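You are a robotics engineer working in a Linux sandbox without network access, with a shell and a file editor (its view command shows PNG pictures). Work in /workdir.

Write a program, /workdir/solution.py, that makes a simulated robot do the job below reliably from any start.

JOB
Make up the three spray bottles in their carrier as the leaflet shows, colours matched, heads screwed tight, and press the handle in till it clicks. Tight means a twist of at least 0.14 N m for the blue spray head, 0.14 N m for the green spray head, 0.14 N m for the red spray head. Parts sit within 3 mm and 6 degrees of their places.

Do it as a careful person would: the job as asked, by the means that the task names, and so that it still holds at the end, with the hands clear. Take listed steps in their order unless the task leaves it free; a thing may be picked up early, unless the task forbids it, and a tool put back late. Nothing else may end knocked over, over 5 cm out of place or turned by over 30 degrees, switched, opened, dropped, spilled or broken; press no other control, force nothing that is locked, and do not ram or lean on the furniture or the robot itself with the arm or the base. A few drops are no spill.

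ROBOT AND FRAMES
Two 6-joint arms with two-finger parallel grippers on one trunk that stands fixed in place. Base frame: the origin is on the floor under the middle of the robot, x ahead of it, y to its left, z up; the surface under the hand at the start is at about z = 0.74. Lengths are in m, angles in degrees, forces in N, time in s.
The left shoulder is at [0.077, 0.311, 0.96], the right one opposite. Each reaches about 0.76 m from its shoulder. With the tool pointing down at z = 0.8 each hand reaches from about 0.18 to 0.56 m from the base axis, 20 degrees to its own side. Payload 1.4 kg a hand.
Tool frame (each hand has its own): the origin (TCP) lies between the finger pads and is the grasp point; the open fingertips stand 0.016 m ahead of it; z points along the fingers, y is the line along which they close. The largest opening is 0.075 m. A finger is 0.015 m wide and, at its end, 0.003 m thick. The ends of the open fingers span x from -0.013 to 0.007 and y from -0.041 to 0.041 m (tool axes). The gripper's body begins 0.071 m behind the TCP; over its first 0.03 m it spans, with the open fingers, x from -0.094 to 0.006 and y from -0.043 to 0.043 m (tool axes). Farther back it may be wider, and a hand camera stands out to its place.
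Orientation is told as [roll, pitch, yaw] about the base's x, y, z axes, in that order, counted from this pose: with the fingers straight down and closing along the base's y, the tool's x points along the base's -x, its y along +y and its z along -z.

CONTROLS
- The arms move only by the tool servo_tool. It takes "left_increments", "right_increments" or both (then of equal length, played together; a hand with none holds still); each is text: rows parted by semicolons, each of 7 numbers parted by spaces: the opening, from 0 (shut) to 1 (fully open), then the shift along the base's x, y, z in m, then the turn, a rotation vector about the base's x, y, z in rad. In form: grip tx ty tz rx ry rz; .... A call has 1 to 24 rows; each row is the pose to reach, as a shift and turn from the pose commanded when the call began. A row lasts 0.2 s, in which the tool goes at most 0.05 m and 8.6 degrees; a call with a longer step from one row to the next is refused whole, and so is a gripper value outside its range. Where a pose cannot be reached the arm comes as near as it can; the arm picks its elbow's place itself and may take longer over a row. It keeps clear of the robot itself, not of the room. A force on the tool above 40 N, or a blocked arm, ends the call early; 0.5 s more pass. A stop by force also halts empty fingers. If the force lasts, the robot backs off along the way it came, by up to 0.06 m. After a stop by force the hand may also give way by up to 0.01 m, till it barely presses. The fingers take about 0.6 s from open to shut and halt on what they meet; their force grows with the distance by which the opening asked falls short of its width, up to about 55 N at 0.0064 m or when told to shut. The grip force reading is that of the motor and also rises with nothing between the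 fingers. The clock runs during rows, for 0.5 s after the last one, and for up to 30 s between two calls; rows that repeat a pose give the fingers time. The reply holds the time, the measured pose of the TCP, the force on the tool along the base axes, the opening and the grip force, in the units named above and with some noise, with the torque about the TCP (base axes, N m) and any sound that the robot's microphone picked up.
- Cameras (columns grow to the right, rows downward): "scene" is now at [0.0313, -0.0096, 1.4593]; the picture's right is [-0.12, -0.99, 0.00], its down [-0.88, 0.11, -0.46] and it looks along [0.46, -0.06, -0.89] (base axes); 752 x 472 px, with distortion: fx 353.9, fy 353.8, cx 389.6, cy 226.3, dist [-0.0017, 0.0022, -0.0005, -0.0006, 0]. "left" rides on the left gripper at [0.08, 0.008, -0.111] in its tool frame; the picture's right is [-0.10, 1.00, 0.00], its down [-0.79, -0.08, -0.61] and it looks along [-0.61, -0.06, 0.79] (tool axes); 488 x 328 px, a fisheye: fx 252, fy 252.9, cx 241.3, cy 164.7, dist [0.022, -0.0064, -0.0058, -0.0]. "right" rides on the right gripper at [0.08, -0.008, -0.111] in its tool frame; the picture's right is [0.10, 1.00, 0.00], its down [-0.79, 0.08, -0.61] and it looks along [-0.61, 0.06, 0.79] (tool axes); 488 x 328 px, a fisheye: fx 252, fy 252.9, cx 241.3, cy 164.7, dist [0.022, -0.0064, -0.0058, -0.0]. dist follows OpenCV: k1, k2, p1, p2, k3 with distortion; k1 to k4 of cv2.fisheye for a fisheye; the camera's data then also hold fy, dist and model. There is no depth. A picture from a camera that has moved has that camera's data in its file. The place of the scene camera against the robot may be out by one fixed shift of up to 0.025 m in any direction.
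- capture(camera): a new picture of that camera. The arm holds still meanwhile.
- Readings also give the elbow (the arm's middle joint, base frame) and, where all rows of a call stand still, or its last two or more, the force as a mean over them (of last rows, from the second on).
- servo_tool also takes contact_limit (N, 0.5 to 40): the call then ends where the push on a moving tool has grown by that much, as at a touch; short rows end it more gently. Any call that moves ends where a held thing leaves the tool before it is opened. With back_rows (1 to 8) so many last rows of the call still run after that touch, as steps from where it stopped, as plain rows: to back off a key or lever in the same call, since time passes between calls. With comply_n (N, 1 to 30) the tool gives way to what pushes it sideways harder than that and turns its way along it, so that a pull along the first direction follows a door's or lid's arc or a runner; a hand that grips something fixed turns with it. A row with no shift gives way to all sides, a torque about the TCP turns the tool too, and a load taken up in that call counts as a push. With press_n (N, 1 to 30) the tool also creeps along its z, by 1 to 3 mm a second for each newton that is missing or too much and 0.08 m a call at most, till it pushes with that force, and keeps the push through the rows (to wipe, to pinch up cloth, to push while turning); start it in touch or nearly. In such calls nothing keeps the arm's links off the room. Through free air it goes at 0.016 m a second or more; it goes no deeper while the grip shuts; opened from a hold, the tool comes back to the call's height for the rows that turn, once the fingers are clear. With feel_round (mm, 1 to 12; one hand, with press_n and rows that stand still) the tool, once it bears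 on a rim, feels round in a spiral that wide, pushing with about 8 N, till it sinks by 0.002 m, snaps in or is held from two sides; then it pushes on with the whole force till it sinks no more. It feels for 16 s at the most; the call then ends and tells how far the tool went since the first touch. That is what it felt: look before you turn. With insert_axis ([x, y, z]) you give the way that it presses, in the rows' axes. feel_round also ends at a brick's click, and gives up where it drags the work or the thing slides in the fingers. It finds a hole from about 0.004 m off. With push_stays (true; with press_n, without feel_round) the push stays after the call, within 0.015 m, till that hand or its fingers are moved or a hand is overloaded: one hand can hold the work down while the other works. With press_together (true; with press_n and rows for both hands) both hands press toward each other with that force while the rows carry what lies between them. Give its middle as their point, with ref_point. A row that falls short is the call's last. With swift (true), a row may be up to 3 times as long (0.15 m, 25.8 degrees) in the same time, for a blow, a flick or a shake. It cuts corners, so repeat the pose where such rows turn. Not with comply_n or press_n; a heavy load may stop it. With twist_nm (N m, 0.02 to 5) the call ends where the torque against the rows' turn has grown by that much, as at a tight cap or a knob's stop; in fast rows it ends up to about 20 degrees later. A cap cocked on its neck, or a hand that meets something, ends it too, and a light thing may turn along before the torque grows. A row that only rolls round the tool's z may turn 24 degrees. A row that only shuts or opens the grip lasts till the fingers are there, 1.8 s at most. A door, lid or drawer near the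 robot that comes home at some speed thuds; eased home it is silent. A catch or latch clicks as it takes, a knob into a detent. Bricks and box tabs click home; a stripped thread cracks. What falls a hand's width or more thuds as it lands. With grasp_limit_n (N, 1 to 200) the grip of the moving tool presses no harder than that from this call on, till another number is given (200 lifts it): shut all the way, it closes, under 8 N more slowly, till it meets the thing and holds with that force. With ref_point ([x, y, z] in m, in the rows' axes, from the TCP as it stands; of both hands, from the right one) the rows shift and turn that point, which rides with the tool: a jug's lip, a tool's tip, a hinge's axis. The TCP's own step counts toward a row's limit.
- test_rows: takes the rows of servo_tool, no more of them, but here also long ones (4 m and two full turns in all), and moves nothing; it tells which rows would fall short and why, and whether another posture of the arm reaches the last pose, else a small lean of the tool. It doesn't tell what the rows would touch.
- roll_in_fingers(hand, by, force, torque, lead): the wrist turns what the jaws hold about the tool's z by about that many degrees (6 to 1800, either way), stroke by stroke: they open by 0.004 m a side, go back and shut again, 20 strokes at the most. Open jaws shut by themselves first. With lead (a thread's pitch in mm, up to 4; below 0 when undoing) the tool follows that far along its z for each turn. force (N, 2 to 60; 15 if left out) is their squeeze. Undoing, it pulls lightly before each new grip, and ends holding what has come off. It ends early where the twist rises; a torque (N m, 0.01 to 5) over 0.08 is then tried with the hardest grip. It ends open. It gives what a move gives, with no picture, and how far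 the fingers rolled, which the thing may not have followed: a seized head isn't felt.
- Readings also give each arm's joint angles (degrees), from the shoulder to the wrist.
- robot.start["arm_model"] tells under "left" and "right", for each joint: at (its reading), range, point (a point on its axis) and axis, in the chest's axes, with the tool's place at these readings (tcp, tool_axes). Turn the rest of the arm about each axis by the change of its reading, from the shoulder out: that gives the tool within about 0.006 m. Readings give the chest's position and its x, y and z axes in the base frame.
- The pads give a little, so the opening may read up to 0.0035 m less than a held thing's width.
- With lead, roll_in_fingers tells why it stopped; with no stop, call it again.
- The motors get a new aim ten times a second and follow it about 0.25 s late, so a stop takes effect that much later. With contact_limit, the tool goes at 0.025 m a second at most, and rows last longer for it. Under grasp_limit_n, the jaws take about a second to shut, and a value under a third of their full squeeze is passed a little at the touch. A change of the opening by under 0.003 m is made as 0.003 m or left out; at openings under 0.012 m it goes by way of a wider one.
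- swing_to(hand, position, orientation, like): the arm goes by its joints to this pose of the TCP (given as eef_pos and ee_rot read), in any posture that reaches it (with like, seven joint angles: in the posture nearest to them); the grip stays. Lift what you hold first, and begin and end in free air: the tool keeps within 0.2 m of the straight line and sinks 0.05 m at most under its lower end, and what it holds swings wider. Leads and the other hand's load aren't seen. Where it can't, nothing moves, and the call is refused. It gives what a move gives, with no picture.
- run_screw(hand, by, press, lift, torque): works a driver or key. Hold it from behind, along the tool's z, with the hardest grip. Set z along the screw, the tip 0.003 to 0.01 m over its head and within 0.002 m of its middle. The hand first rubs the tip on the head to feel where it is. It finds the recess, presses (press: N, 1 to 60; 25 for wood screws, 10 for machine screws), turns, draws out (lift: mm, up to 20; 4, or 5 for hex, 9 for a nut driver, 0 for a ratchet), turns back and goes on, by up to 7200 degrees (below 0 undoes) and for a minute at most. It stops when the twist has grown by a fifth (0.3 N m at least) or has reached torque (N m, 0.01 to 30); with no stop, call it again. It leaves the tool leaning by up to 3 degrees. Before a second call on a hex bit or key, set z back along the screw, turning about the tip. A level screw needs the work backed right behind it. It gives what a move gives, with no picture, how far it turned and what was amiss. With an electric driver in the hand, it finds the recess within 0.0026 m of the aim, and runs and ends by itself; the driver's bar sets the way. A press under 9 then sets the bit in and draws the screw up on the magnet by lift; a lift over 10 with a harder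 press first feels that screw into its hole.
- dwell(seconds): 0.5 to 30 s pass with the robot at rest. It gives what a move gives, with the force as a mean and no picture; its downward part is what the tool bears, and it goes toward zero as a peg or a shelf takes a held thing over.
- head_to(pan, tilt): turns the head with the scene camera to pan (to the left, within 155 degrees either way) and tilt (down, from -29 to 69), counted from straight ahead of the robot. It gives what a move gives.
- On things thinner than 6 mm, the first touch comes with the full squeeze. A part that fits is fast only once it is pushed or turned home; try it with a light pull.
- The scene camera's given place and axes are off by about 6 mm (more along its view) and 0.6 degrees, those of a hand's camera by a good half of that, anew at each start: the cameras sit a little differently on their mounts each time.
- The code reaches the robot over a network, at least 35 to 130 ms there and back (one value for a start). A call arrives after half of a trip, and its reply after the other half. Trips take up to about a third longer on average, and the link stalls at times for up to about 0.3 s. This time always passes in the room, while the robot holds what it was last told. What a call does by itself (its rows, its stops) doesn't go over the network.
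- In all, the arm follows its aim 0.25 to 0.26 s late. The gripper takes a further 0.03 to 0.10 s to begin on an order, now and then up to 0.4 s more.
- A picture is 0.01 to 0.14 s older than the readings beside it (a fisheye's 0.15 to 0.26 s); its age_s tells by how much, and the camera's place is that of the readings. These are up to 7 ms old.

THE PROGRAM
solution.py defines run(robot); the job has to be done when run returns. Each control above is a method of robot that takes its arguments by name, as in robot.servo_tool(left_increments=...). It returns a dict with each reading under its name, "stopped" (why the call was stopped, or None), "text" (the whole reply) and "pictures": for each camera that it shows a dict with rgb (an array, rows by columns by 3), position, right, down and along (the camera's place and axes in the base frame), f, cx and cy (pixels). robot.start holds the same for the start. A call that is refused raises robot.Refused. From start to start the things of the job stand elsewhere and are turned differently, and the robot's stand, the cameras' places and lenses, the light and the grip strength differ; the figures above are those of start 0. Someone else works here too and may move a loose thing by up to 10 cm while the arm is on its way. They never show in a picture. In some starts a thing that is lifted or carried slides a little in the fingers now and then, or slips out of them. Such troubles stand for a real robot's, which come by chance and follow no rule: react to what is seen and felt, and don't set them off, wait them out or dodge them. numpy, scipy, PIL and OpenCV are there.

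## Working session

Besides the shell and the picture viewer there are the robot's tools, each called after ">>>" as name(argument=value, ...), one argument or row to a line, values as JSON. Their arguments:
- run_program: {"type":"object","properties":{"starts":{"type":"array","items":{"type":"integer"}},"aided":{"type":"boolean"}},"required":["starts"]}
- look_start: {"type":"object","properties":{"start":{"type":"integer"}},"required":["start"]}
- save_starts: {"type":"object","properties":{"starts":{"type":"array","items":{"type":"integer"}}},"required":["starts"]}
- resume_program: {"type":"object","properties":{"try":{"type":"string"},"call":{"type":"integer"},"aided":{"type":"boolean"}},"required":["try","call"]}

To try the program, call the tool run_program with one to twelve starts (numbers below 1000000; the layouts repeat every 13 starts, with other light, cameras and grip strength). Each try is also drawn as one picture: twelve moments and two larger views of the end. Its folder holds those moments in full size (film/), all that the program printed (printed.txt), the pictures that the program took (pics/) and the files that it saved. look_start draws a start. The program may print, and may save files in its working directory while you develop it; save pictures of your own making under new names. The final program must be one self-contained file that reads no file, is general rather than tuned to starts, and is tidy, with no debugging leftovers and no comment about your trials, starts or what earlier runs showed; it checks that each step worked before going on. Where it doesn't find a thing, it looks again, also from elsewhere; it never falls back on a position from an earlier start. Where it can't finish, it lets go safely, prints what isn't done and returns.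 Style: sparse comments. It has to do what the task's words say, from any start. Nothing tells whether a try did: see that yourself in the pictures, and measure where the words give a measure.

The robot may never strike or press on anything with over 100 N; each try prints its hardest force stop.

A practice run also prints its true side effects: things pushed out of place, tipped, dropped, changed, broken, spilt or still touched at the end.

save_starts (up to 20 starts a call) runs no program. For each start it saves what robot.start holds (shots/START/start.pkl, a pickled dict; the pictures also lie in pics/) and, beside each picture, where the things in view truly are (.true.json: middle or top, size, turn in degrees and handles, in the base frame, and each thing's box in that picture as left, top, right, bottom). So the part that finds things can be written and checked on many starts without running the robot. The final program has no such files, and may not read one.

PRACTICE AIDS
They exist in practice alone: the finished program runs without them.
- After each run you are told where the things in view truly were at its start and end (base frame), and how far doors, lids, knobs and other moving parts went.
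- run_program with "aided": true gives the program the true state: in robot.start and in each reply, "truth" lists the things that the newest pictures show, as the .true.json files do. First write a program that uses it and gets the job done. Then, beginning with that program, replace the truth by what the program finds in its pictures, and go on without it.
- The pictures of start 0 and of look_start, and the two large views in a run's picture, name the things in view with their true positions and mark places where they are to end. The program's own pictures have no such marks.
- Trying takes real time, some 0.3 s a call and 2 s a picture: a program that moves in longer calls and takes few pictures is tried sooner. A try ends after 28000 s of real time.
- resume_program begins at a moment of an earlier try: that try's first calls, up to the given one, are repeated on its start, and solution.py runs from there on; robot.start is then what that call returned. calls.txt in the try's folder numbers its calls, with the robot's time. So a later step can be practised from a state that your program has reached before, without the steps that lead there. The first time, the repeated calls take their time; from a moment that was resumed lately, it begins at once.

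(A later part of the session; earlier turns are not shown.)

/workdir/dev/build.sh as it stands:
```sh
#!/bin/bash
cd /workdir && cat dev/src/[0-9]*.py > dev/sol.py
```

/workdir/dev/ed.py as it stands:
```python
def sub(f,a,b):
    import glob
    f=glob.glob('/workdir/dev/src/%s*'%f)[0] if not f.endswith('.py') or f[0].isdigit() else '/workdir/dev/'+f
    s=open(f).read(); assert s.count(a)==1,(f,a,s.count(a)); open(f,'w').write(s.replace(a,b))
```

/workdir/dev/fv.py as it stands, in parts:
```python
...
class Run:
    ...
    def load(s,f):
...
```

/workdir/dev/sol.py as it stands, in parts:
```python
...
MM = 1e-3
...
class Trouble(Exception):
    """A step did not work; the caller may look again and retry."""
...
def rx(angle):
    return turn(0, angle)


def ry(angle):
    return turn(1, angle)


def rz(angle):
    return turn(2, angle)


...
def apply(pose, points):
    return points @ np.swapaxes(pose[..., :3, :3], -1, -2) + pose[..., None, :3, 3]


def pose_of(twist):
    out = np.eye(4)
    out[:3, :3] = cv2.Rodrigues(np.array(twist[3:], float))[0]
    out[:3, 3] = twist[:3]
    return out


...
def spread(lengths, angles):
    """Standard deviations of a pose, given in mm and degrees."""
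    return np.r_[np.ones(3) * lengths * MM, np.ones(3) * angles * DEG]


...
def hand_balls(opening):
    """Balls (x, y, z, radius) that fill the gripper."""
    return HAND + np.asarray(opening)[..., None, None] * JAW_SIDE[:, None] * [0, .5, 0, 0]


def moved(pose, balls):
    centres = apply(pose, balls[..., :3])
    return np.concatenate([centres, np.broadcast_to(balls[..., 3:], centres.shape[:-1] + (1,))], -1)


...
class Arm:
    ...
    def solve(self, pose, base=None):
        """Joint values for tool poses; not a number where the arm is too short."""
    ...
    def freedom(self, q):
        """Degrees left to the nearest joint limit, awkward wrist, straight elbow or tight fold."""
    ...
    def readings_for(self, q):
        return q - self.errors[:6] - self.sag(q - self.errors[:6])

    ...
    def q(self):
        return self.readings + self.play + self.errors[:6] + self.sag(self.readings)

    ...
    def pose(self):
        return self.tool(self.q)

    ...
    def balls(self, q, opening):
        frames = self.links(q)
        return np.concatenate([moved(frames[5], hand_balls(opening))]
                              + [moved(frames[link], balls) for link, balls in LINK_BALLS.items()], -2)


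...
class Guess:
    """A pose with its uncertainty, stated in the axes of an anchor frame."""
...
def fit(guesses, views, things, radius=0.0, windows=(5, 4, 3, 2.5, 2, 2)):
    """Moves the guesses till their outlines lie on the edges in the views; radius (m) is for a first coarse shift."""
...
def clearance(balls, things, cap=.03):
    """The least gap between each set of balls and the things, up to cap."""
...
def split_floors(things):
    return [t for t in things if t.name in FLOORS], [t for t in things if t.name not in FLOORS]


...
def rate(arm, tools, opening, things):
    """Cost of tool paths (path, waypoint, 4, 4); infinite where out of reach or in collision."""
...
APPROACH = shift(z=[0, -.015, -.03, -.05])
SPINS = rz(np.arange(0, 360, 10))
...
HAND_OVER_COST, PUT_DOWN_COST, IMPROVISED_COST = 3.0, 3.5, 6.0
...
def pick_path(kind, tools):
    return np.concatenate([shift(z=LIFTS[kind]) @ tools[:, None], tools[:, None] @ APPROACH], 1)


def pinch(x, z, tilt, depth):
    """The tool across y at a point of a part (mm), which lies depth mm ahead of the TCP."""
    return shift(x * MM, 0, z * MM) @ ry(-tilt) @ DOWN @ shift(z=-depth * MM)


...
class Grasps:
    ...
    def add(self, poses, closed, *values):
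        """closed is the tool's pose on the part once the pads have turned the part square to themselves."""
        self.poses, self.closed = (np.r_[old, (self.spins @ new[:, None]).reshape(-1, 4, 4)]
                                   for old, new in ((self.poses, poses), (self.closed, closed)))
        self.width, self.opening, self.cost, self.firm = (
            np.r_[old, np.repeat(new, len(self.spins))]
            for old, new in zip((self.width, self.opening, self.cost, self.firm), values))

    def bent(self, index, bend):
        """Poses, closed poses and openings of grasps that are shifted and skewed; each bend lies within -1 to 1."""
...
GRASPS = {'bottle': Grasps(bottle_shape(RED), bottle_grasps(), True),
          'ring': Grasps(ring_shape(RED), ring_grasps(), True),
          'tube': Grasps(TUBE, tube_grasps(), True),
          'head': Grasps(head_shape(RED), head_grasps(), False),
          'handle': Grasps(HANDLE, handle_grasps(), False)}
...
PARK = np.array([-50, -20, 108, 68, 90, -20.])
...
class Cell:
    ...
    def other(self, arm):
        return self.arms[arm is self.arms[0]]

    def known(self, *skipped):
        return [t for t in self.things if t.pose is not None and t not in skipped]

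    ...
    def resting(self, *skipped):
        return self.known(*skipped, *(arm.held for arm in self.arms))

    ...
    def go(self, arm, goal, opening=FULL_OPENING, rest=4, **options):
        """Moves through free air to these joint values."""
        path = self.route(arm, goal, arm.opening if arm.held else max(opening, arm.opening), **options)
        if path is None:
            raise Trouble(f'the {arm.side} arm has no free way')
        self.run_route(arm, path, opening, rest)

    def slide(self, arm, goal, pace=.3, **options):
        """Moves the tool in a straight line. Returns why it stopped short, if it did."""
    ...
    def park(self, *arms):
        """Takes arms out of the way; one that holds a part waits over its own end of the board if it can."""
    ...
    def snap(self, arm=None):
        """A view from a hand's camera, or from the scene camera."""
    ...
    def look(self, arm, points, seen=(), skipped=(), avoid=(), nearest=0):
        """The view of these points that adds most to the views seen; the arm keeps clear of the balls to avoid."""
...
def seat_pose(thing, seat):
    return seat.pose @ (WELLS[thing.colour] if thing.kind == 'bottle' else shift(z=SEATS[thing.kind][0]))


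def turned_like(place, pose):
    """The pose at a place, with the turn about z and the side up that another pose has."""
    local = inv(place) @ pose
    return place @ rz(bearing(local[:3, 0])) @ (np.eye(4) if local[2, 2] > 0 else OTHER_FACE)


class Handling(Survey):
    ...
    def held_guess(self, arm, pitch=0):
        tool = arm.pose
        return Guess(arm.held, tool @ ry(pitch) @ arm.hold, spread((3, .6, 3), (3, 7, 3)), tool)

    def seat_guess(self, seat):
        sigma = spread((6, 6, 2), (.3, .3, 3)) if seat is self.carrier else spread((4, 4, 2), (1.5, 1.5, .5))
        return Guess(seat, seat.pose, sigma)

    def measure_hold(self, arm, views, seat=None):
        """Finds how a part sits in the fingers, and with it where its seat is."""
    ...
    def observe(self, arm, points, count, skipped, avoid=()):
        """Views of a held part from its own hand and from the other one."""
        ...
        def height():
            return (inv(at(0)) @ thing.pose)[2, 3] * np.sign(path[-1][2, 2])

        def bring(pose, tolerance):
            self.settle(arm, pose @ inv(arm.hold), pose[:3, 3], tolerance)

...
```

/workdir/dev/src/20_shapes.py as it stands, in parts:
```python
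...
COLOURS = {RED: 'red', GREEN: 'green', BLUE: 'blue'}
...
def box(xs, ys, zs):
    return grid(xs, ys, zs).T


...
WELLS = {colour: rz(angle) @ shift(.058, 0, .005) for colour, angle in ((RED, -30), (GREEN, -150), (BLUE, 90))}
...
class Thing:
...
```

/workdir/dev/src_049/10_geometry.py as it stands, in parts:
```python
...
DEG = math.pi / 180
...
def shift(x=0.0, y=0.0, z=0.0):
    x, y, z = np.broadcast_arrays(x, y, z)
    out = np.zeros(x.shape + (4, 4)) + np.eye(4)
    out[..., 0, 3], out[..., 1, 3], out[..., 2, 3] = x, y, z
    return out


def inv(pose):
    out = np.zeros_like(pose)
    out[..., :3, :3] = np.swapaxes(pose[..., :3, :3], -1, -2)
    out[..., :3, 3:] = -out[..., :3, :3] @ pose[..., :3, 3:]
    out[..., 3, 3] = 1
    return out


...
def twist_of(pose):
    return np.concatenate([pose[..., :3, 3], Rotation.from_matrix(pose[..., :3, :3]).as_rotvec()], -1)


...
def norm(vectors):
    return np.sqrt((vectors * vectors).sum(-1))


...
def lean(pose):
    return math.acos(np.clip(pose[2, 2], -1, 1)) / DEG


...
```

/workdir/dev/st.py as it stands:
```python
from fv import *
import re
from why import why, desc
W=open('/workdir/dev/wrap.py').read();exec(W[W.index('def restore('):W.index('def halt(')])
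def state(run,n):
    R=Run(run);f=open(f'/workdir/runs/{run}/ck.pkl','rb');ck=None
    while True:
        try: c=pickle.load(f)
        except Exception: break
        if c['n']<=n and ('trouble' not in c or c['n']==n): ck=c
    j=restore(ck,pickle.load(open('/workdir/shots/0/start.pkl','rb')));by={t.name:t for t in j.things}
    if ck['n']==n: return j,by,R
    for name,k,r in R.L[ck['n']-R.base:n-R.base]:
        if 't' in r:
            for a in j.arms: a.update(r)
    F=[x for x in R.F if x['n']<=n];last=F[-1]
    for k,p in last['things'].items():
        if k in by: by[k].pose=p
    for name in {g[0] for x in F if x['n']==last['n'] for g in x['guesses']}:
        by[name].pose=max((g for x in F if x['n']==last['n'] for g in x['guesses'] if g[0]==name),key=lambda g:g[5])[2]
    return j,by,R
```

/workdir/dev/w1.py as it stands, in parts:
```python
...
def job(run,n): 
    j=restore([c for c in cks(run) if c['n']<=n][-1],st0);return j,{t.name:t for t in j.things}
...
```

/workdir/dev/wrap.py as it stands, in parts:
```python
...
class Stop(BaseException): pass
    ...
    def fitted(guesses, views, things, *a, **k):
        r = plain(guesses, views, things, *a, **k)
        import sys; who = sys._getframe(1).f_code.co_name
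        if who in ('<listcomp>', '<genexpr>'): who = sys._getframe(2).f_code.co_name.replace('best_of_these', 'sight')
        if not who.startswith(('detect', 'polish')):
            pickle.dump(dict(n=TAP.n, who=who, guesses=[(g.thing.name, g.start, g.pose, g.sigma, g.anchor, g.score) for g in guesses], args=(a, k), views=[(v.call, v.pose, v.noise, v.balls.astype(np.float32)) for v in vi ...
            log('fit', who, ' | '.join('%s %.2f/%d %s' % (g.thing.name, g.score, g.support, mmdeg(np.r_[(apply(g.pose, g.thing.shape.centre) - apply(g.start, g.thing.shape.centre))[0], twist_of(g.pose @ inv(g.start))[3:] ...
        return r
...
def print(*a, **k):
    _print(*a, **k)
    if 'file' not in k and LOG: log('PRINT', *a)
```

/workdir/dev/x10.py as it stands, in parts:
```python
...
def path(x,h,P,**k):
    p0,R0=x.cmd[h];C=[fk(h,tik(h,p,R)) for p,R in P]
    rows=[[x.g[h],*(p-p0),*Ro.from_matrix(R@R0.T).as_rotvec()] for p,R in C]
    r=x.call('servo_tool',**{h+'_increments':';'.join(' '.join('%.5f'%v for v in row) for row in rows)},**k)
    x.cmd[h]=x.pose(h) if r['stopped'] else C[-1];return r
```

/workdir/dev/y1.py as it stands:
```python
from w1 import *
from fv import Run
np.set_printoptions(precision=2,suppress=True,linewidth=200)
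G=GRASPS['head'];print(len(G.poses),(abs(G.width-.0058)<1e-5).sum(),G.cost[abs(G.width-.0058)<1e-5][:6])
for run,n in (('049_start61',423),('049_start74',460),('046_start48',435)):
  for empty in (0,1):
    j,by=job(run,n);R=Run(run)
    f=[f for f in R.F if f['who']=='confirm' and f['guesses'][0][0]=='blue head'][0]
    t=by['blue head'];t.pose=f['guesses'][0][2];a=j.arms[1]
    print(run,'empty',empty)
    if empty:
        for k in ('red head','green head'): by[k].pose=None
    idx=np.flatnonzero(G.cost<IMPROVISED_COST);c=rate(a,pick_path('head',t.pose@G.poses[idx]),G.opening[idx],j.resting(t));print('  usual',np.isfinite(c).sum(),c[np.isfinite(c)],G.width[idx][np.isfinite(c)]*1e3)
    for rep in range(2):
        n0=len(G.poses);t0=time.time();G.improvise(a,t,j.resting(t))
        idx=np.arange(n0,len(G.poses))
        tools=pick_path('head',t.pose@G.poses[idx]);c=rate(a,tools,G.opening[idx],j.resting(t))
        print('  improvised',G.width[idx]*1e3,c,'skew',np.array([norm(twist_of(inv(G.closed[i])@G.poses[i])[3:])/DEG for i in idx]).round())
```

```bash
cd /workdir/runs/049_start64; grep -n "PRINT\|===== [ahsp]\|thud" log.txt | cut -d: -f2- | cut -c1-130 | awk '$1>1050' | head -150
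```

```text
1057 1988.0  PRINT Trying again: the dip tube 3 does not go in.
1062 1995.5  ===== advance dip tube 3 green bottle
1159 2129.0  PRINT Trying again: the left arm is held up.
1164 2138.6  ===== advance dip tube 3 green bottle
1261 2272.5  PRINT Trying again: the left arm is held up.
1272 2294.0  ===== advance dip tube 3 green bottle
1285 2319.3  ===== advance dip tube 3 green bottle
1329 2389.0  PRINT Trying again: the left arm is held up.
1334 2398.6  ===== advance dip tube 3 green bottle
1337 2406.6  PRINT Trying again: the left arm is held up.
1340 2410.3    !! servo_tool {'stopped': 'stopped in row 10 (left hand): the held thing left the tool; the commanded pose is now t
1340 2410.3  PRINT Trying again: the left arm stopped on its way: stopped in row 10 (left hand): the held thing left the tool; the
1348 2424.2  ===== advance dip tube 3 green bottle
1365 2462.7  ===== advance dip tube 3 green bottle
1379 2491.6  PRINT Trying again: the dip tube 3 is not seen where it should be.
1383 2497.7  ===== advance dip tube 3 green bottle
1399 2525.2  PRINT Left for later: the green bottle is not seen where it should be.
1417 2576.1  ===== advance dip tube 3 green bottle
1429 2601.9  ===== advance dip tube 3 green bottle
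1468 2683.6  PRINT Trying again: the dip tube 3 does not go in.
1473 2691.8  ===== advance dip tube 3 green bottle
1591 2912.9  PRINT Trying again: the dip tube 3 does not go in.
1596 2921.4  ===== advance dip tube 3 green bottle
1726 3162.9  PRINT Trying again: the dip tube 3 does not go in.
1737 3183.7  ===== advance dip tube 3 green bottle
1749 3208.2  ===== advance dip tube 3 green bottle
1793 3273.8  PRINT Trying again: the dip tube 3 does not go in.
1798 3283.6  ===== advance dip tube 3 green bottle
1919 3514.8  PRINT Trying again: the dip tube 3 does not go in.
1924 3523.1  ===== advance dip tube 3 green bottle
2024 3702.1  PRINT Trying again: the dip tube 3 does not go in.
2039 3737.5  ===== advance dip tube 3 green bottle
2053 3769.6  ===== advance dip tube 3 green bottle
2090 3847.1    !! servo_tool {'heard': 'thud'}
2092 3847.1  ===== advance blue head blue bottle
2105 3877.6  ===== advance blue head blue bottle
2158 3955.3  PRINT Trying again: the blue head does not go in.
2164 3967.5  ===== advance blue head blue bottle
2184 4000.7  ===== screw_on blue head
2196 4028.2  ===== screw_on blue head
2209 4060.6  ===== screw_on blue head
2222 4087.7  ===== screw_on blue head
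2232 4116.9  ===== screw_on blue head
2242 4140.0  ===== screw_on blue head
2253 4158.2  ===== screw_on blue head
2266 4190.2  ===== screw_on blue head
2279 4214.5  ===== screw_on blue head
2292 4233.5  ===== screw_on blue head
2309 4267.8  ===== point_outward blue head
2320 4293.9  ===== point_outward blue head
2330 4310.7  ===== point_outward blue head
2339 4333.5  ===== point_outward blue head
2353 4361.7  ===== advance green head green bottle
2365 4390.4  ===== advance green head green bottle
2380 4423.9  ===== advance green head green bottle
2388 4439.4  PRINT Trying again: the green bottle is not seen where it should be.
2393 4447.5  ===== advance green head green bottle
2407 4470.4  PRINT Trying again: the left arm is held up.
2420 4494.4  ===== advance green head green bottle
2429 4516.1  PRINT Trying again: the left arm is held up.
2444 4545.3  ===== advance green head green bottle
2459 4577.7  ===== advance green head green bottle
2465 4589.7  PRINT Trying again: the green bottle is not seen where it should be.
2474 4606.3  ===== advance green head green bottle
2484 4627.9  PRINT Trying again: the left arm is held up.
2493 4643.2  ===== advance green head green bottle
2503 4664.0  PRINT Trying again: the left arm is held up.
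2507 4672.7     !! servo_tool {'heard': 'thud, thud', 'stops so far': 1}
2510 4676.3      !! servo_tool {'stopped': "stopped in row 5 (left hand): the force on the tool changed by as much as was asked; t
2518 4692.0  PRINT Trying again: the carrier is not seen in its place.
2526 4707.9  PRINT Left for later: the carrier is not seen in its place.
2527 4714.8  ===== advance red head red bottle
2538 4737.3  ===== advance red head red bottle
2551 4767.5  ===== advance red head red bottle
2557 4783.6  PRINT Trying again: the red bottle is not seen where it should be.
2566 4800.7  PRINT Trying again: the carrier is not seen in its place.
2574 4817.2  PRINT Trying again: the carrier is not seen in its place.
2589 4850.0  PRINT Trying again: the carrier is not seen in its place.
2597 4868.2  PRINT Trying again: the carrier is not seen in its place.
2605 4886.0  PRINT Trying again: the carrier is not seen in its place.
2613 4903.8  PRINT Trying again: the carrier is not seen in its place.
2621 4922.2  PRINT Left for later: the carrier is not seen in its place.
2622 4928.1  ===== advance green head green bottle
2626 4936.8    !! servo_tool {'heard': 'thud', 'stops so far': 1}
2627 4936.8  PRINT Trying again: the green head is not where it was.
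2635 4953.2  PRINT Trying again: the carrier is not seen in its place.
2643 4970.4  PRINT Trying again: the carrier is not seen in its place.
2651 4988.6  PRINT Trying again: the carrier is not seen in its place.
2659 5006.1  PRINT Trying again: the carrier is not seen in its place.
2667 5022.7  PRINT Trying again: the carrier is not seen in its place.
2675 5039.0  PRINT Trying again: the carrier is not seen in its place.
2683 5055.5  PRINT Left for later: the carrier is not seen in its place.
2684 5061.3  ===== advance red head red bottle
2689 5067.8  PRINT Trying again: the red head is out of reach.
2697 5092.4  PRINT Trying again: the carrier is not seen in its place.
2705 5109.1  PRINT Trying again: the carrier is not seen in its place.
2713 5126.3  PRINT Trying again: the carrier is not seen in its place.
2721 5143.4  PRINT Left for later: the carrier is not seen in its place.
2722 5150.1  ===== advance green head green bottle
2727 5158.3  PRINT Trying again: the green head is not where it was.
2735 5186.7  PRINT Trying again: the carrier is not seen in its place.
2743 5203.0  PRINT Trying again: the carrier is not seen in its place.
2751 5219.4  PRINT Trying again: the carrier is not seen in its place.
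2759 5235.7  PRINT Trying again: the carrier is not seen in its place.
2767 5252.1  PRINT Trying again: the carrier is not seen in its place.
2775 5268.7  PRINT Trying again: the carrier is not seen in its place.
2784 5291.1  PRINT Stopped: the carrier is not seen in its place.
2784 5291.1  PRINT Not done: the red head is not in its place; the green head is not in its place; the handle is not in its place.
2784 5291.1  PRINT 2784 calls, t 5291, real 15646, cpu 352
```

```bash
cd /workdir/dev; export OMP_NUM_THREADS=1; cat > y4.py <<'E'
from fv import *
import glob
np.set_printoptions(precision=1,suppress=True,linewidth=200)
D=[];C=[]
col={v:k for k,v in COLOURS.items()}
for d in sorted(glob.glob('../runs/04[69]_*')):
    if d.endswith(('49_start64','46_start48')): continue
    f=open(d+'/fits.pkl','rb');F=[]
    while True:
        try: F.append(pickle.load(f))
        except Exception: break
    for f in F:
        if f['who'] in('measure_hold','check_seated') and len(f['guesses'])>1:
            n,start,*_=f['guesses'][1];c=f['things']['carrier']
            if 'bottle' in n:
                w=turned_like(c@WELLS[col[n.split()[0]]],start);t=twist_of(inv(w)@start);t[:3]=w[:3,:3]@t[:3];D.append(np.r_[t[:3]*1e3,t[3:]/DEG,norm((start@shift(z=.13)-w@shift(z=.13))[:2,3])*1e3])
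            C.append([c[2,3]*1e3-749,lean(c)])
for A in (D,C): print(np.percentile(A,[0,1,10,50,90,99,100],axis=0))
E
python y4.py; cat src/10_geometry.py | grep -n "def spread" -A8
```

```text
[[-4.8 -4.2 -4.2 -1.8 -2.2 -0.   0.1]
 [-3.3 -3.7 -3.3 -1.6 -1.6 -0.   0.2]
 [-2.  -2.  -1.3 -0.6 -0.5 -0.   0.5]
 [-0.1 -0.1  0.4  0.   0.  -0.   1.3]
 [ 1.7  1.8  1.7  0.5  0.5  0.   2.6]
 [ 3.9  3.3  2.7  1.   1.1  0.   4. ]
 [ 5.5  4.9  3.2  1.5  2.   0.   6.6]]
[[-3.3  0. ]
 [-2.1  0. ]
 [-1.4  0.1]
 [-0.5  0.3]
 [ 0.7  0.5]
 [ 1.3  0.7]
 [ 2.2  0.8]]
93:def spread(lengths, angles):
94-    """Standard deviations of a pose, given in mm and degrees."""
95-    return np.r_[np.ones(3) * lengths * MM, np.ones(3) * angles * DEG]
96-
97-
98-def norm(vectors):
99-    return np.sqrt((vectors * vectors).sum(-1))
100-
101-
```

```bash
cd /workdir/dev; export OMP_NUM_THREADS=1; cat > e_.py <<'E'
from ed import sub
sub('80', """        sigma = spread((6, 6, 2), (.3, .3, 3)) if seat is self.carrier else spread((4, 4, 2), (1.5, 1.5, .5))
        return Guess(seat, seat.pose, sigma)
""", """        if seat is self.carrier:
            return Guess(seat, seat.pose, spread((6, 6, 2), (.3, .3, 3)))
        well, sigma = turned_like(seat_pose(seat, self.carrier), seat.pose), spread((4, 4, 2), (1.5, 1.5, .5))
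        return Guess(seat, well @ pose_of(np.clip(twist_of(inv(well) @ seat.pose), -sigma, sigma)), sigma)
""")
sub('80', """    def held_guess(self, arm, pitch=0):
        tool = arm.pose
        return Guess(arm.held, tool @ ry(pitch) @ arm.hold, spread((3, .6, 3), (3, 7, 3)), tool)

""", "")
sub('80', """        best = None
        for pitch in (0, -18, 18, -40, 40):
            guesses = [self.held_guess(arm, pitch)] + ([self.seat_guess(seat)] if seat else [])
            fit(guesses, views, self.known(), .006 if best is None else .015, (7, 5, 4, 3, 2, 2, 2))
            if best is None or guesses[0].score > best[0].score + .03:
                best = guesses
            if best[0].score > .65:
                break
        for guess in best:
            if not guess.borne_out:
                raise Trouble(f'the {guess.thing.name} is not seen where it should be')
""", """        def fitted(pose, radius, seats):
            guesses = [Guess(arm.held, pose, spread((3, .6, 3), (3, 7, 3)), arm.pose), *map(self.seat_guess, seats)]
            return fit(guesses, views, self.known(), radius, (7, 5, 4, 3, 2, 2, 2))

        seats = [seat] if seat else []
        best = fitted(arm.held.pose, .006, seats)
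        for pitch in (-18, 18, -40, 40):
            if best[0].score < .65:
                rival = fitted(arm.pose @ ry(pitch) @ arm.hold, .015, [])
                rival = fitted(rival[0].pose, .006, seats) if seat else rival
                best = rival if rival[0].score > best[0].score + .03 else best
        for guess in best:
            if not guess.borne_out or guess.thing is seat and abs(guess.pose - guess.start)[2, 3] > .007:
                raise Trouble(f'the {guess.thing.name} is not seen where it should be')
""")
sub('80', """        self.park(self.other(arm))
        self.go(arm, arm.solve(path[0] @ inv(arm.hold)))
        bring(at(hover), .002)
""", """        def measure(*evidence):
            self.measure_hold(arm, *evidence)
            if norm(twist_of(inv(planned) @ arm.hold)[3:5]) > 15 * DEG:
                raise Trouble(f'the {thing.name} has turned in the fingers')

        self.park(self.other(arm))
        self.go(arm, arm.solve(path[0] @ inv(arm.hold)))
        bring(at(hover), .002)
""")
sub('80', """        thing = arm.held
        _, hover, touch, last = SEATS[thing.kind]
""", """        thing, planned = arm.held, arm.hold
        _, hover, touch, last, pecking, slack = SEATS[thing.kind]
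""")
sub('80', """        for _ in range(3):
            views = self.observe(arm, points, 2, [thing, *seat.riders * (seat.kind == 'bottle')], avoid)
            self.measure_hold(arm, views, seat)
""", """        skipped = [thing]
        if seat.kind == 'bottle':
            points, skipped = np.vstack([points, apply(seat.pose, NECK)]), [thing, seat, *seat.riders]
        for _ in range(3):
            measure(self.observe(arm, points, 3 if arm.mishaps else 2, skipped, avoid), seat)
""")
sub('80', """            aside = np.array(peck) * (.0008 if thing.kind == 'handle' else .0015)
""", """            aside = np.array(peck) * pecking
""")
sub('80', """                if height() < last + .005:
                    return
            self.slide(arm, at(touch + .006, aside) @ inv(arm.hold))
""", """                if height() < last + slack:
                    return
            self.slide(arm, at(touch + .006, aside) @ inv(arm.hold))
            if thing.kind == 'tube':
                measure([self.snap(arm)])
""")
sub('80', """# For each kind: its seated height in the frame of what takes it; and over that, the heights at which it
# hovers, may first touch and is let go.
SEATS = {'bottle': (0, .052, .035, .0005), 'ring': (.105, .04, .028, .007), 'tube': (.011, .135, .122, .0015),
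         'head': (.123, .037, .0125, -.001), 'handle': (.011, .045, .029, .004)}
""", """# For each kind: its seated height in the frame of what takes it; over that, the heights at which it hovers, may
# first touch and is let go; the step by which it feels for the way in; and how far it may be left to drop.
SEATS = {'bottle': (0, .052, .035, .0005, .0015, .005), 'ring': (.105, .04, .028, .007, .0015, .005),
         'tube': (.011, .135, .122, .0015, .003, .012), 'head': (.123, .037, .0125, -.001, .0015, .005),
         'handle': (.011, .045, .029, .004, .0008, .005)}
NECK = box((-.011, .011), (-.011, .011), (.095, .12))
""")
sub('90', "        _, hover, _, last = SEATS[thing.kind]\n", "        _, hover, _, last, *_ = SEATS[thing.kind]\n")
sub('90', """                if not spare:
                    raise
""", """                if not spare or self.troubles > MOST_TROUBLES:
                    raise
""")
sub('90', """                if patience <= 0:
""", """                self.troubles += 1
                if patience <= 0:
""")
sub('90', "    last_arm = None\n", "    last_arm, troubles = None, 0\n")
sub('90', "TRAILING = .17 ", "MOST_TROUBLES = 22\nTRAILING = .17 ")
E
python e_.py; ./build.sh; cat > y5.py <<'E'
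from fv import *
np.set_printoptions(precision=1,suppress=True,linewidth=200)
R=Run('049_start64')
from w1 import job
for n in (395,402,450):
    f=[f for f in R.F if f['n']==n and f['who']=='measure_hold'][0]
    G,V,T=R.load(f)
    import fv;J=fv.J;a=J.arms[0];a.held=G[0].thing
    class A: held=G[0].thing;pose=G[0].anchor;hold=inv(G[0].anchor)@G[0].start
    A.held.pose=G[0].start;J.holder=lambda t:None;b=G[1].thing;old=b.pose
    try: J.measure_hold(A,V,b)
    except Trouble as e: print(e)
    print(n,(b.pose-old)[:3,3]*1e3,twist_of(inv(G[0].start)@A.held.pose)[3:]/DEG)
j,by=job('049_start64',389)
a,o=j.arms;t=a.held;b=by['green bottle']
at=seat_pose(t,b);pts=apply(at,box((-.008, .008), (-.008, .008), (.125,.141)))
class V: pass
def rr(arm,path,*x): arm.readings=arm.readings_for(path[-1])
def sn(arm): v=V();v.pose=arm.pose@arm.mount;return v
j.run_route=rr;j.snap=sn
tool=turned_like(at@shift(z=.135),G[0].start)@inv(a.hold);a.readings=a.readings_for(a.solve(tool));t.pose=a.pose@a.hold
for name,P,sk in (('old',pts,[t,*b.riders]),('new',np.vstack([pts,apply(b.pose,NECK)]),[t,b,*b.riders])):
    o.readings=PARK.copy()
    for rep in range(2):
        vs=[]
        for _ in range(3): vs.append(j.look(o,P,vs,sk))
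        print(name,[((v.pose[:3,3]-pts.mean(0))*100).round() for v in vs])
print('red rel',(by['red bottle'].pose-b.pose)[:2,3]*100)
E
python y5.py
```

```text
395 [-1.2 -0.3 -0.4] [ 0.5 -2.6 -0.5]
402 [-2.7 -0.7 -0.8] [ 0.2  0.8 -0.3]
450 [ 2.9  3.  -2. ] [-2.5 26.9  1.9]
old [array([ -6., -16.,   2.]), array([-17.,   2.,  -0.]), array([-17.,   2.,  -0.])]
old [array([-17.,   2.,  -0.]), array([ -6., -16.,   2.]), array([ -6., -16.,   2.])]
new [array([-15.,  -8.,   1.]), array([-17.,   2.,  -2.]), array([ -3., -16.,  13.])]
new [array([-15.,  -8.,   1.]), array([-17.,   2.,  -2.]), array([ -3., -16.,  13.])]
red rel [ -0.3 -10.1]
```

```bash
cd /workdir/dev; export OMP_NUM_THREADS=1; cat > e_.py <<'E'
from ed import sub
sub('55', """    for spin, tilt in product(SPINS, range(150, 211, 15)):
        yield spin @ shift(y=.0143) @ pinch(0, 4, tilt, 11) @ shift(.0012), 5.8, 7, 1.2 + abs(tilt - 180) / 50, False
""", """    for spin, tilt in product(SPINS, (168, 180, 192)):
        yield spin @ shift(y=.0138) @ pinch(0, 2.5, tilt, 11) @ shift(.001), 7, 7, 1.2 + abs(tilt - 180) / 50, False
""")
sub('55', """            order = np.argsort(.0004 * norm(bend) - room)
""", """            cost = self.cost[index] + norm(bend) / 4 + norm((poses - closed)[:, :3, 1]) * 2
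            order = np.argsort(cost * MM - room)
""")
sub('55', """            found = poses[good], closed[good], self.width[index[good]], opening[good]
""", """            found = poses[good], closed[good], self.width[index[good]], opening[good], IMPROVISED_COST + cost[good]
""")
sub('55', """        self.add(*found, np.full(len(good), IMPROVISED_COST), np.zeros(len(good), bool))
""", """        self.add(*found, np.zeros(len(good), bool))
""")
E
python e_.py; ./build.sh; sed -i 's/\.0058/.007/g; s/'"'skew'"'/G.cost[idx],'"'skew'"'/' y1.py; python y1.py
```

```text
1131 36 [1.84 1.84 1.84 1.84 1.84 1.84]
049_start61 empty 0
  usual 0 [] []
  improvised [] [] [] skew []
  improvised [] [] [] skew []
049_start61 empty 1
  usual 0 [] []
  improvised [5. 5. 7. 7.] [1.52 1.61 1.07 1.78] [10.58 10.14  9.84 10.17] skew [27. 20. 46. 57.]
  improvised [5. 7. 5. 7.] [1.31 1.02 1.8  1.97] [10.33 10.13 10.4  10.28] skew [22. 54. 23. 59.]
049_start74 empty 0
  usual 0 [] []
  improvised [] [] [] skew []
  improvised [] [] [] skew []
049_start74 empty 1
  usual 0 [] []
  improvised [5. 5. 7. 5.] [1.93 1.49 1.35 1.95] [10.58 10.53 10.04 10.4 ] skew [27. 31. 49. 21.]
  improvised [7. 5. 5. 5.] [1.57 1.95 1.73 2.07] [ 9.99 10.45 10.96 10.74] skew [48. 24. 38. 37.]
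046_start48 empty 0
  usual 0 [] []
  improvised [] [] [] skew []
  improvised [] [] [] skew []
046_start48 empty 1
  usual 0 [] []
  improvised [7. 5. 7. 7.] [2.44 1.76 2.1  1.8 ] [ 9.54 10.58 10.3   9.9 ] skew [36. 27. 59. 48.]
  improvised [5. 5. 7. 7.] [1.98 2.08 1.08 2.77] [10.12 10.46  9.99 10.17] skew [17. 27. 50. 59.]
```

```bash
cd /workdir/dev; export OMP_NUM_THREADS=1; cat > y3.py <<'E'
from w1 import *
from fv import Run
np.set_printoptions(precision=1,suppress=True,linewidth=200)
run,n='049_start61',423
j,by=job(run,n);R=Run(run)
f=[f for f in R.F if f['who']=='confirm' and f['guesses'][0][0]=='blue head'][0]
t=by['blue head'];t.pose=f['guesses'][0][2];a=j.arms[1]
for k in ('red head','green head'): by[k].pose=None
N=300000;rng=np.random.default_rng(0)
spin,pitch,roll,deep=rng.uniform([120,-45,-45,5],[240,45,45,9],(N,4)).T
P=rz(spin)@shift(0,.0135,deep*MM)@ry(pitch)@rx(roll)@shift(.0012,0,-.016)
T=t.pose@P
fr=a.freedom(a.solve(pick_path('head',T))).min(1);ok=np.flatnonzero(fr>2.5);print(len(ok))
skew=np.hypot(pitch,roll)
c=rate(a,pick_path('head',T[ok]),.021,j.resting(t));ok,c=ok[np.isfinite(c)],c[np.isfinite(c)];print(len(ok))
own=clearance(moved(P[ok,None]@APPROACH,hand_balls(.021)),[Thing('p','p',t.shape,pose=np.eye(4))]).min(1)
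tot=c+4*np.exp(-own/.002)
for lo in range(0,60,5):
    s=np.flatnonzero((skew[ok]>=lo)&(skew[ok]<lo+5))
    if len(s):
        i=s[tot[s].argmin()];k=ok[i];B=a.balls(a.solve(pick_path('head',T[k:k+1])),.021)[0]
        print(lo,len(s),'rate %.2f own %.1f'%(c[i],own[i]*1e3),np.array([spin[k],pitch[k],roll[k],deep[k]]),{x.name:clearance(B,[x],.02)*1e3 for x in j.resting(t) if clearance(B,[x],.02).min()<.008},a.solve(T[k]),fr[k].round(1))
E
python y3.py
```

```text
58268
9149
15 114 rate 1.26 own 3.2 [177.    8.4  17.6   5.4] {'rack': array([20. ,  6. , 10.2, 14.7, 20. ])} [ 12.   84.9  38.5   0.6 133.6 100.4] 11.2
20 553 rate 1.05 own 3.0 [179.3   8.2  20.4   5.2] {} [ 11.7  85.1  35.9   5.9 132.3 104.5] 8.6
25 925 rate 1.22 own 2.7 [186.1   8.6  26.5   5.2] {} [ 10.5  84.1  34.6  12.7 126.9 112.7] 3.7
30 1381 rate 0.70 own 2.1 [184.9  14.8  27.6   5.1] {} [  8.9  80.8  40.3   9.  120.5 107.3] 9.8
35 1768 rate 0.95 own 2.7 [188.3  14.5  32.5   5.2] {} [  8.1  82.5  34.1  17.2 117.3 111.5] 5.7
40 1763 rate 1.09 own 2.7 [197.7  19.1  38.8   5.1] {} [  5.   78.3  42.9  11.5 105.4 113.8] 4.3
45 1303 rate 0.94 own 2.5 [200.1  22.   42.6   5.1] {} [  3.5  79.1  40.2  14.4  99.7 112.9] 5.6
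50 882 rate 0.85 own 2.0 [204.   25.3  44.5   5.1] {} [  2.   78.2  43.9  10.   94.  112. ] 6.9
55 381 rate 0.54 own -0.1 [207.1  34.9  44.6   5.2] {} [ -0.7  78.6  46.8   2.5  84.2 105.5] 13.6
```

```bash
cd /workdir/dev; export OMP_NUM_THREADS=1; cat > y6.py <<'E'
from w1 import *
from fv import Run
np.set_printoptions(precision=2,suppress=True,linewidth=200)
run,n='049_start61',423
j,by=job(run,n);R=Run(run)
f=[f for f in R.F if f['who']=='confirm' and f['guesses'][0][0]=='blue head'][0]
t=by['blue head'];t.pose=f['guesses'][0][2];a=j.arms[1]
for k in ('red head','green head'): by[k].pose=None
G=GRASPS['head'];W=np.flatnonzero(abs(G.width-.007)<1e-5);print(W,G.poses[W[0]])
rng=np.random.default_rng(0);N=200000
index=rng.choice(W,N);bend=rng.uniform(-1,1,(N,7))
poses,closed,opening=G.bent(index,bend);q=a.solve(pick_path('head',t.pose@poses));room=np.minimum((a.freedom(q).min(1)-2)*MM,.008)
skew=np.arccos((poses[:,:3,1]*closed[:,:3,1]).sum(1))/DEG
ok=np.flatnonzero((room>.001)&(skew<35));print(len(ok));ok=ok[:12000];floors,others=split_floors(j.resting(t))
out=[]
for part in np.array_split(ok,60):
    b=a.balls(q[part],opening[part,None]);out.append(np.c_[room[part],clearance(b,others,.01).min(1),3*clearance(b,floors,.004).min(1),2*clearance(b[:,1:],[t],.005).min(1)-.002])
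out=np.vstack(out)*1e3;r=out.min(1)
for lo in range(0,35,5):
    s=np.flatnonzero((skew[ok]>=lo)&(skew[ok]<lo+5));i=s[r[s].argmax()];print(lo,len(s),(r[s]>1.2).sum(),out[i],index[ok[i]]-W[0],bend[ok[i]])
E
python y6.py
```

```text
[814 815 816 817 818 819 820 821 822 823 824 825 826 827 828 829 830 831 832 833 834 835 836 837 838 839 840 841 842 843 844 845 846 847 848 849] [[ 0.98  0.   -0.21  0.  ]
 [ 0.    1.    0.    0.01]
 [ 0.21  0.    0.98 -0.01]
 [ 0.    0.    0.    1.  ]]
3335
0 6 0 [  2.71 -15.88 -14.05   0.66] 19 [ 0.1   0.99  0.75  0.97  0.05  0.02 -0.25]
5 14 0 [  3.   -10.27  12.     5.33] 19 [ 0.03  0.15 -0.92  0.97  0.23  0.01 -0.49]
10 15 0 [ 4.98 -7.92 12.    4.3 ] 19 [-0.25 -0.63 -0.67  1.    0.3  -0.12  0.55]
15 77 0 [ 2.39 -2.6  12.    0.55] 20 [ 0.05  0.84 -0.71  0.63  0.27 -0.38 -0.25]
20 461 0 [ 4.51 -2.55 12.    3.48] 20 [ 0.77 -0.35  0.82  0.87  0.36 -0.42 -0.18]
25 1087 1 [ 1.59  3.76 12.    3.98] 20 [-0.32  0.01 -0.29  0.83  0.5  -0.46  0.39]
30 1675 0 [ 7.46  3.96 12.    0.16] 21 [ 0.88 -0.75 -0.52  0.95  0.49 -0.68 -0.81]
```

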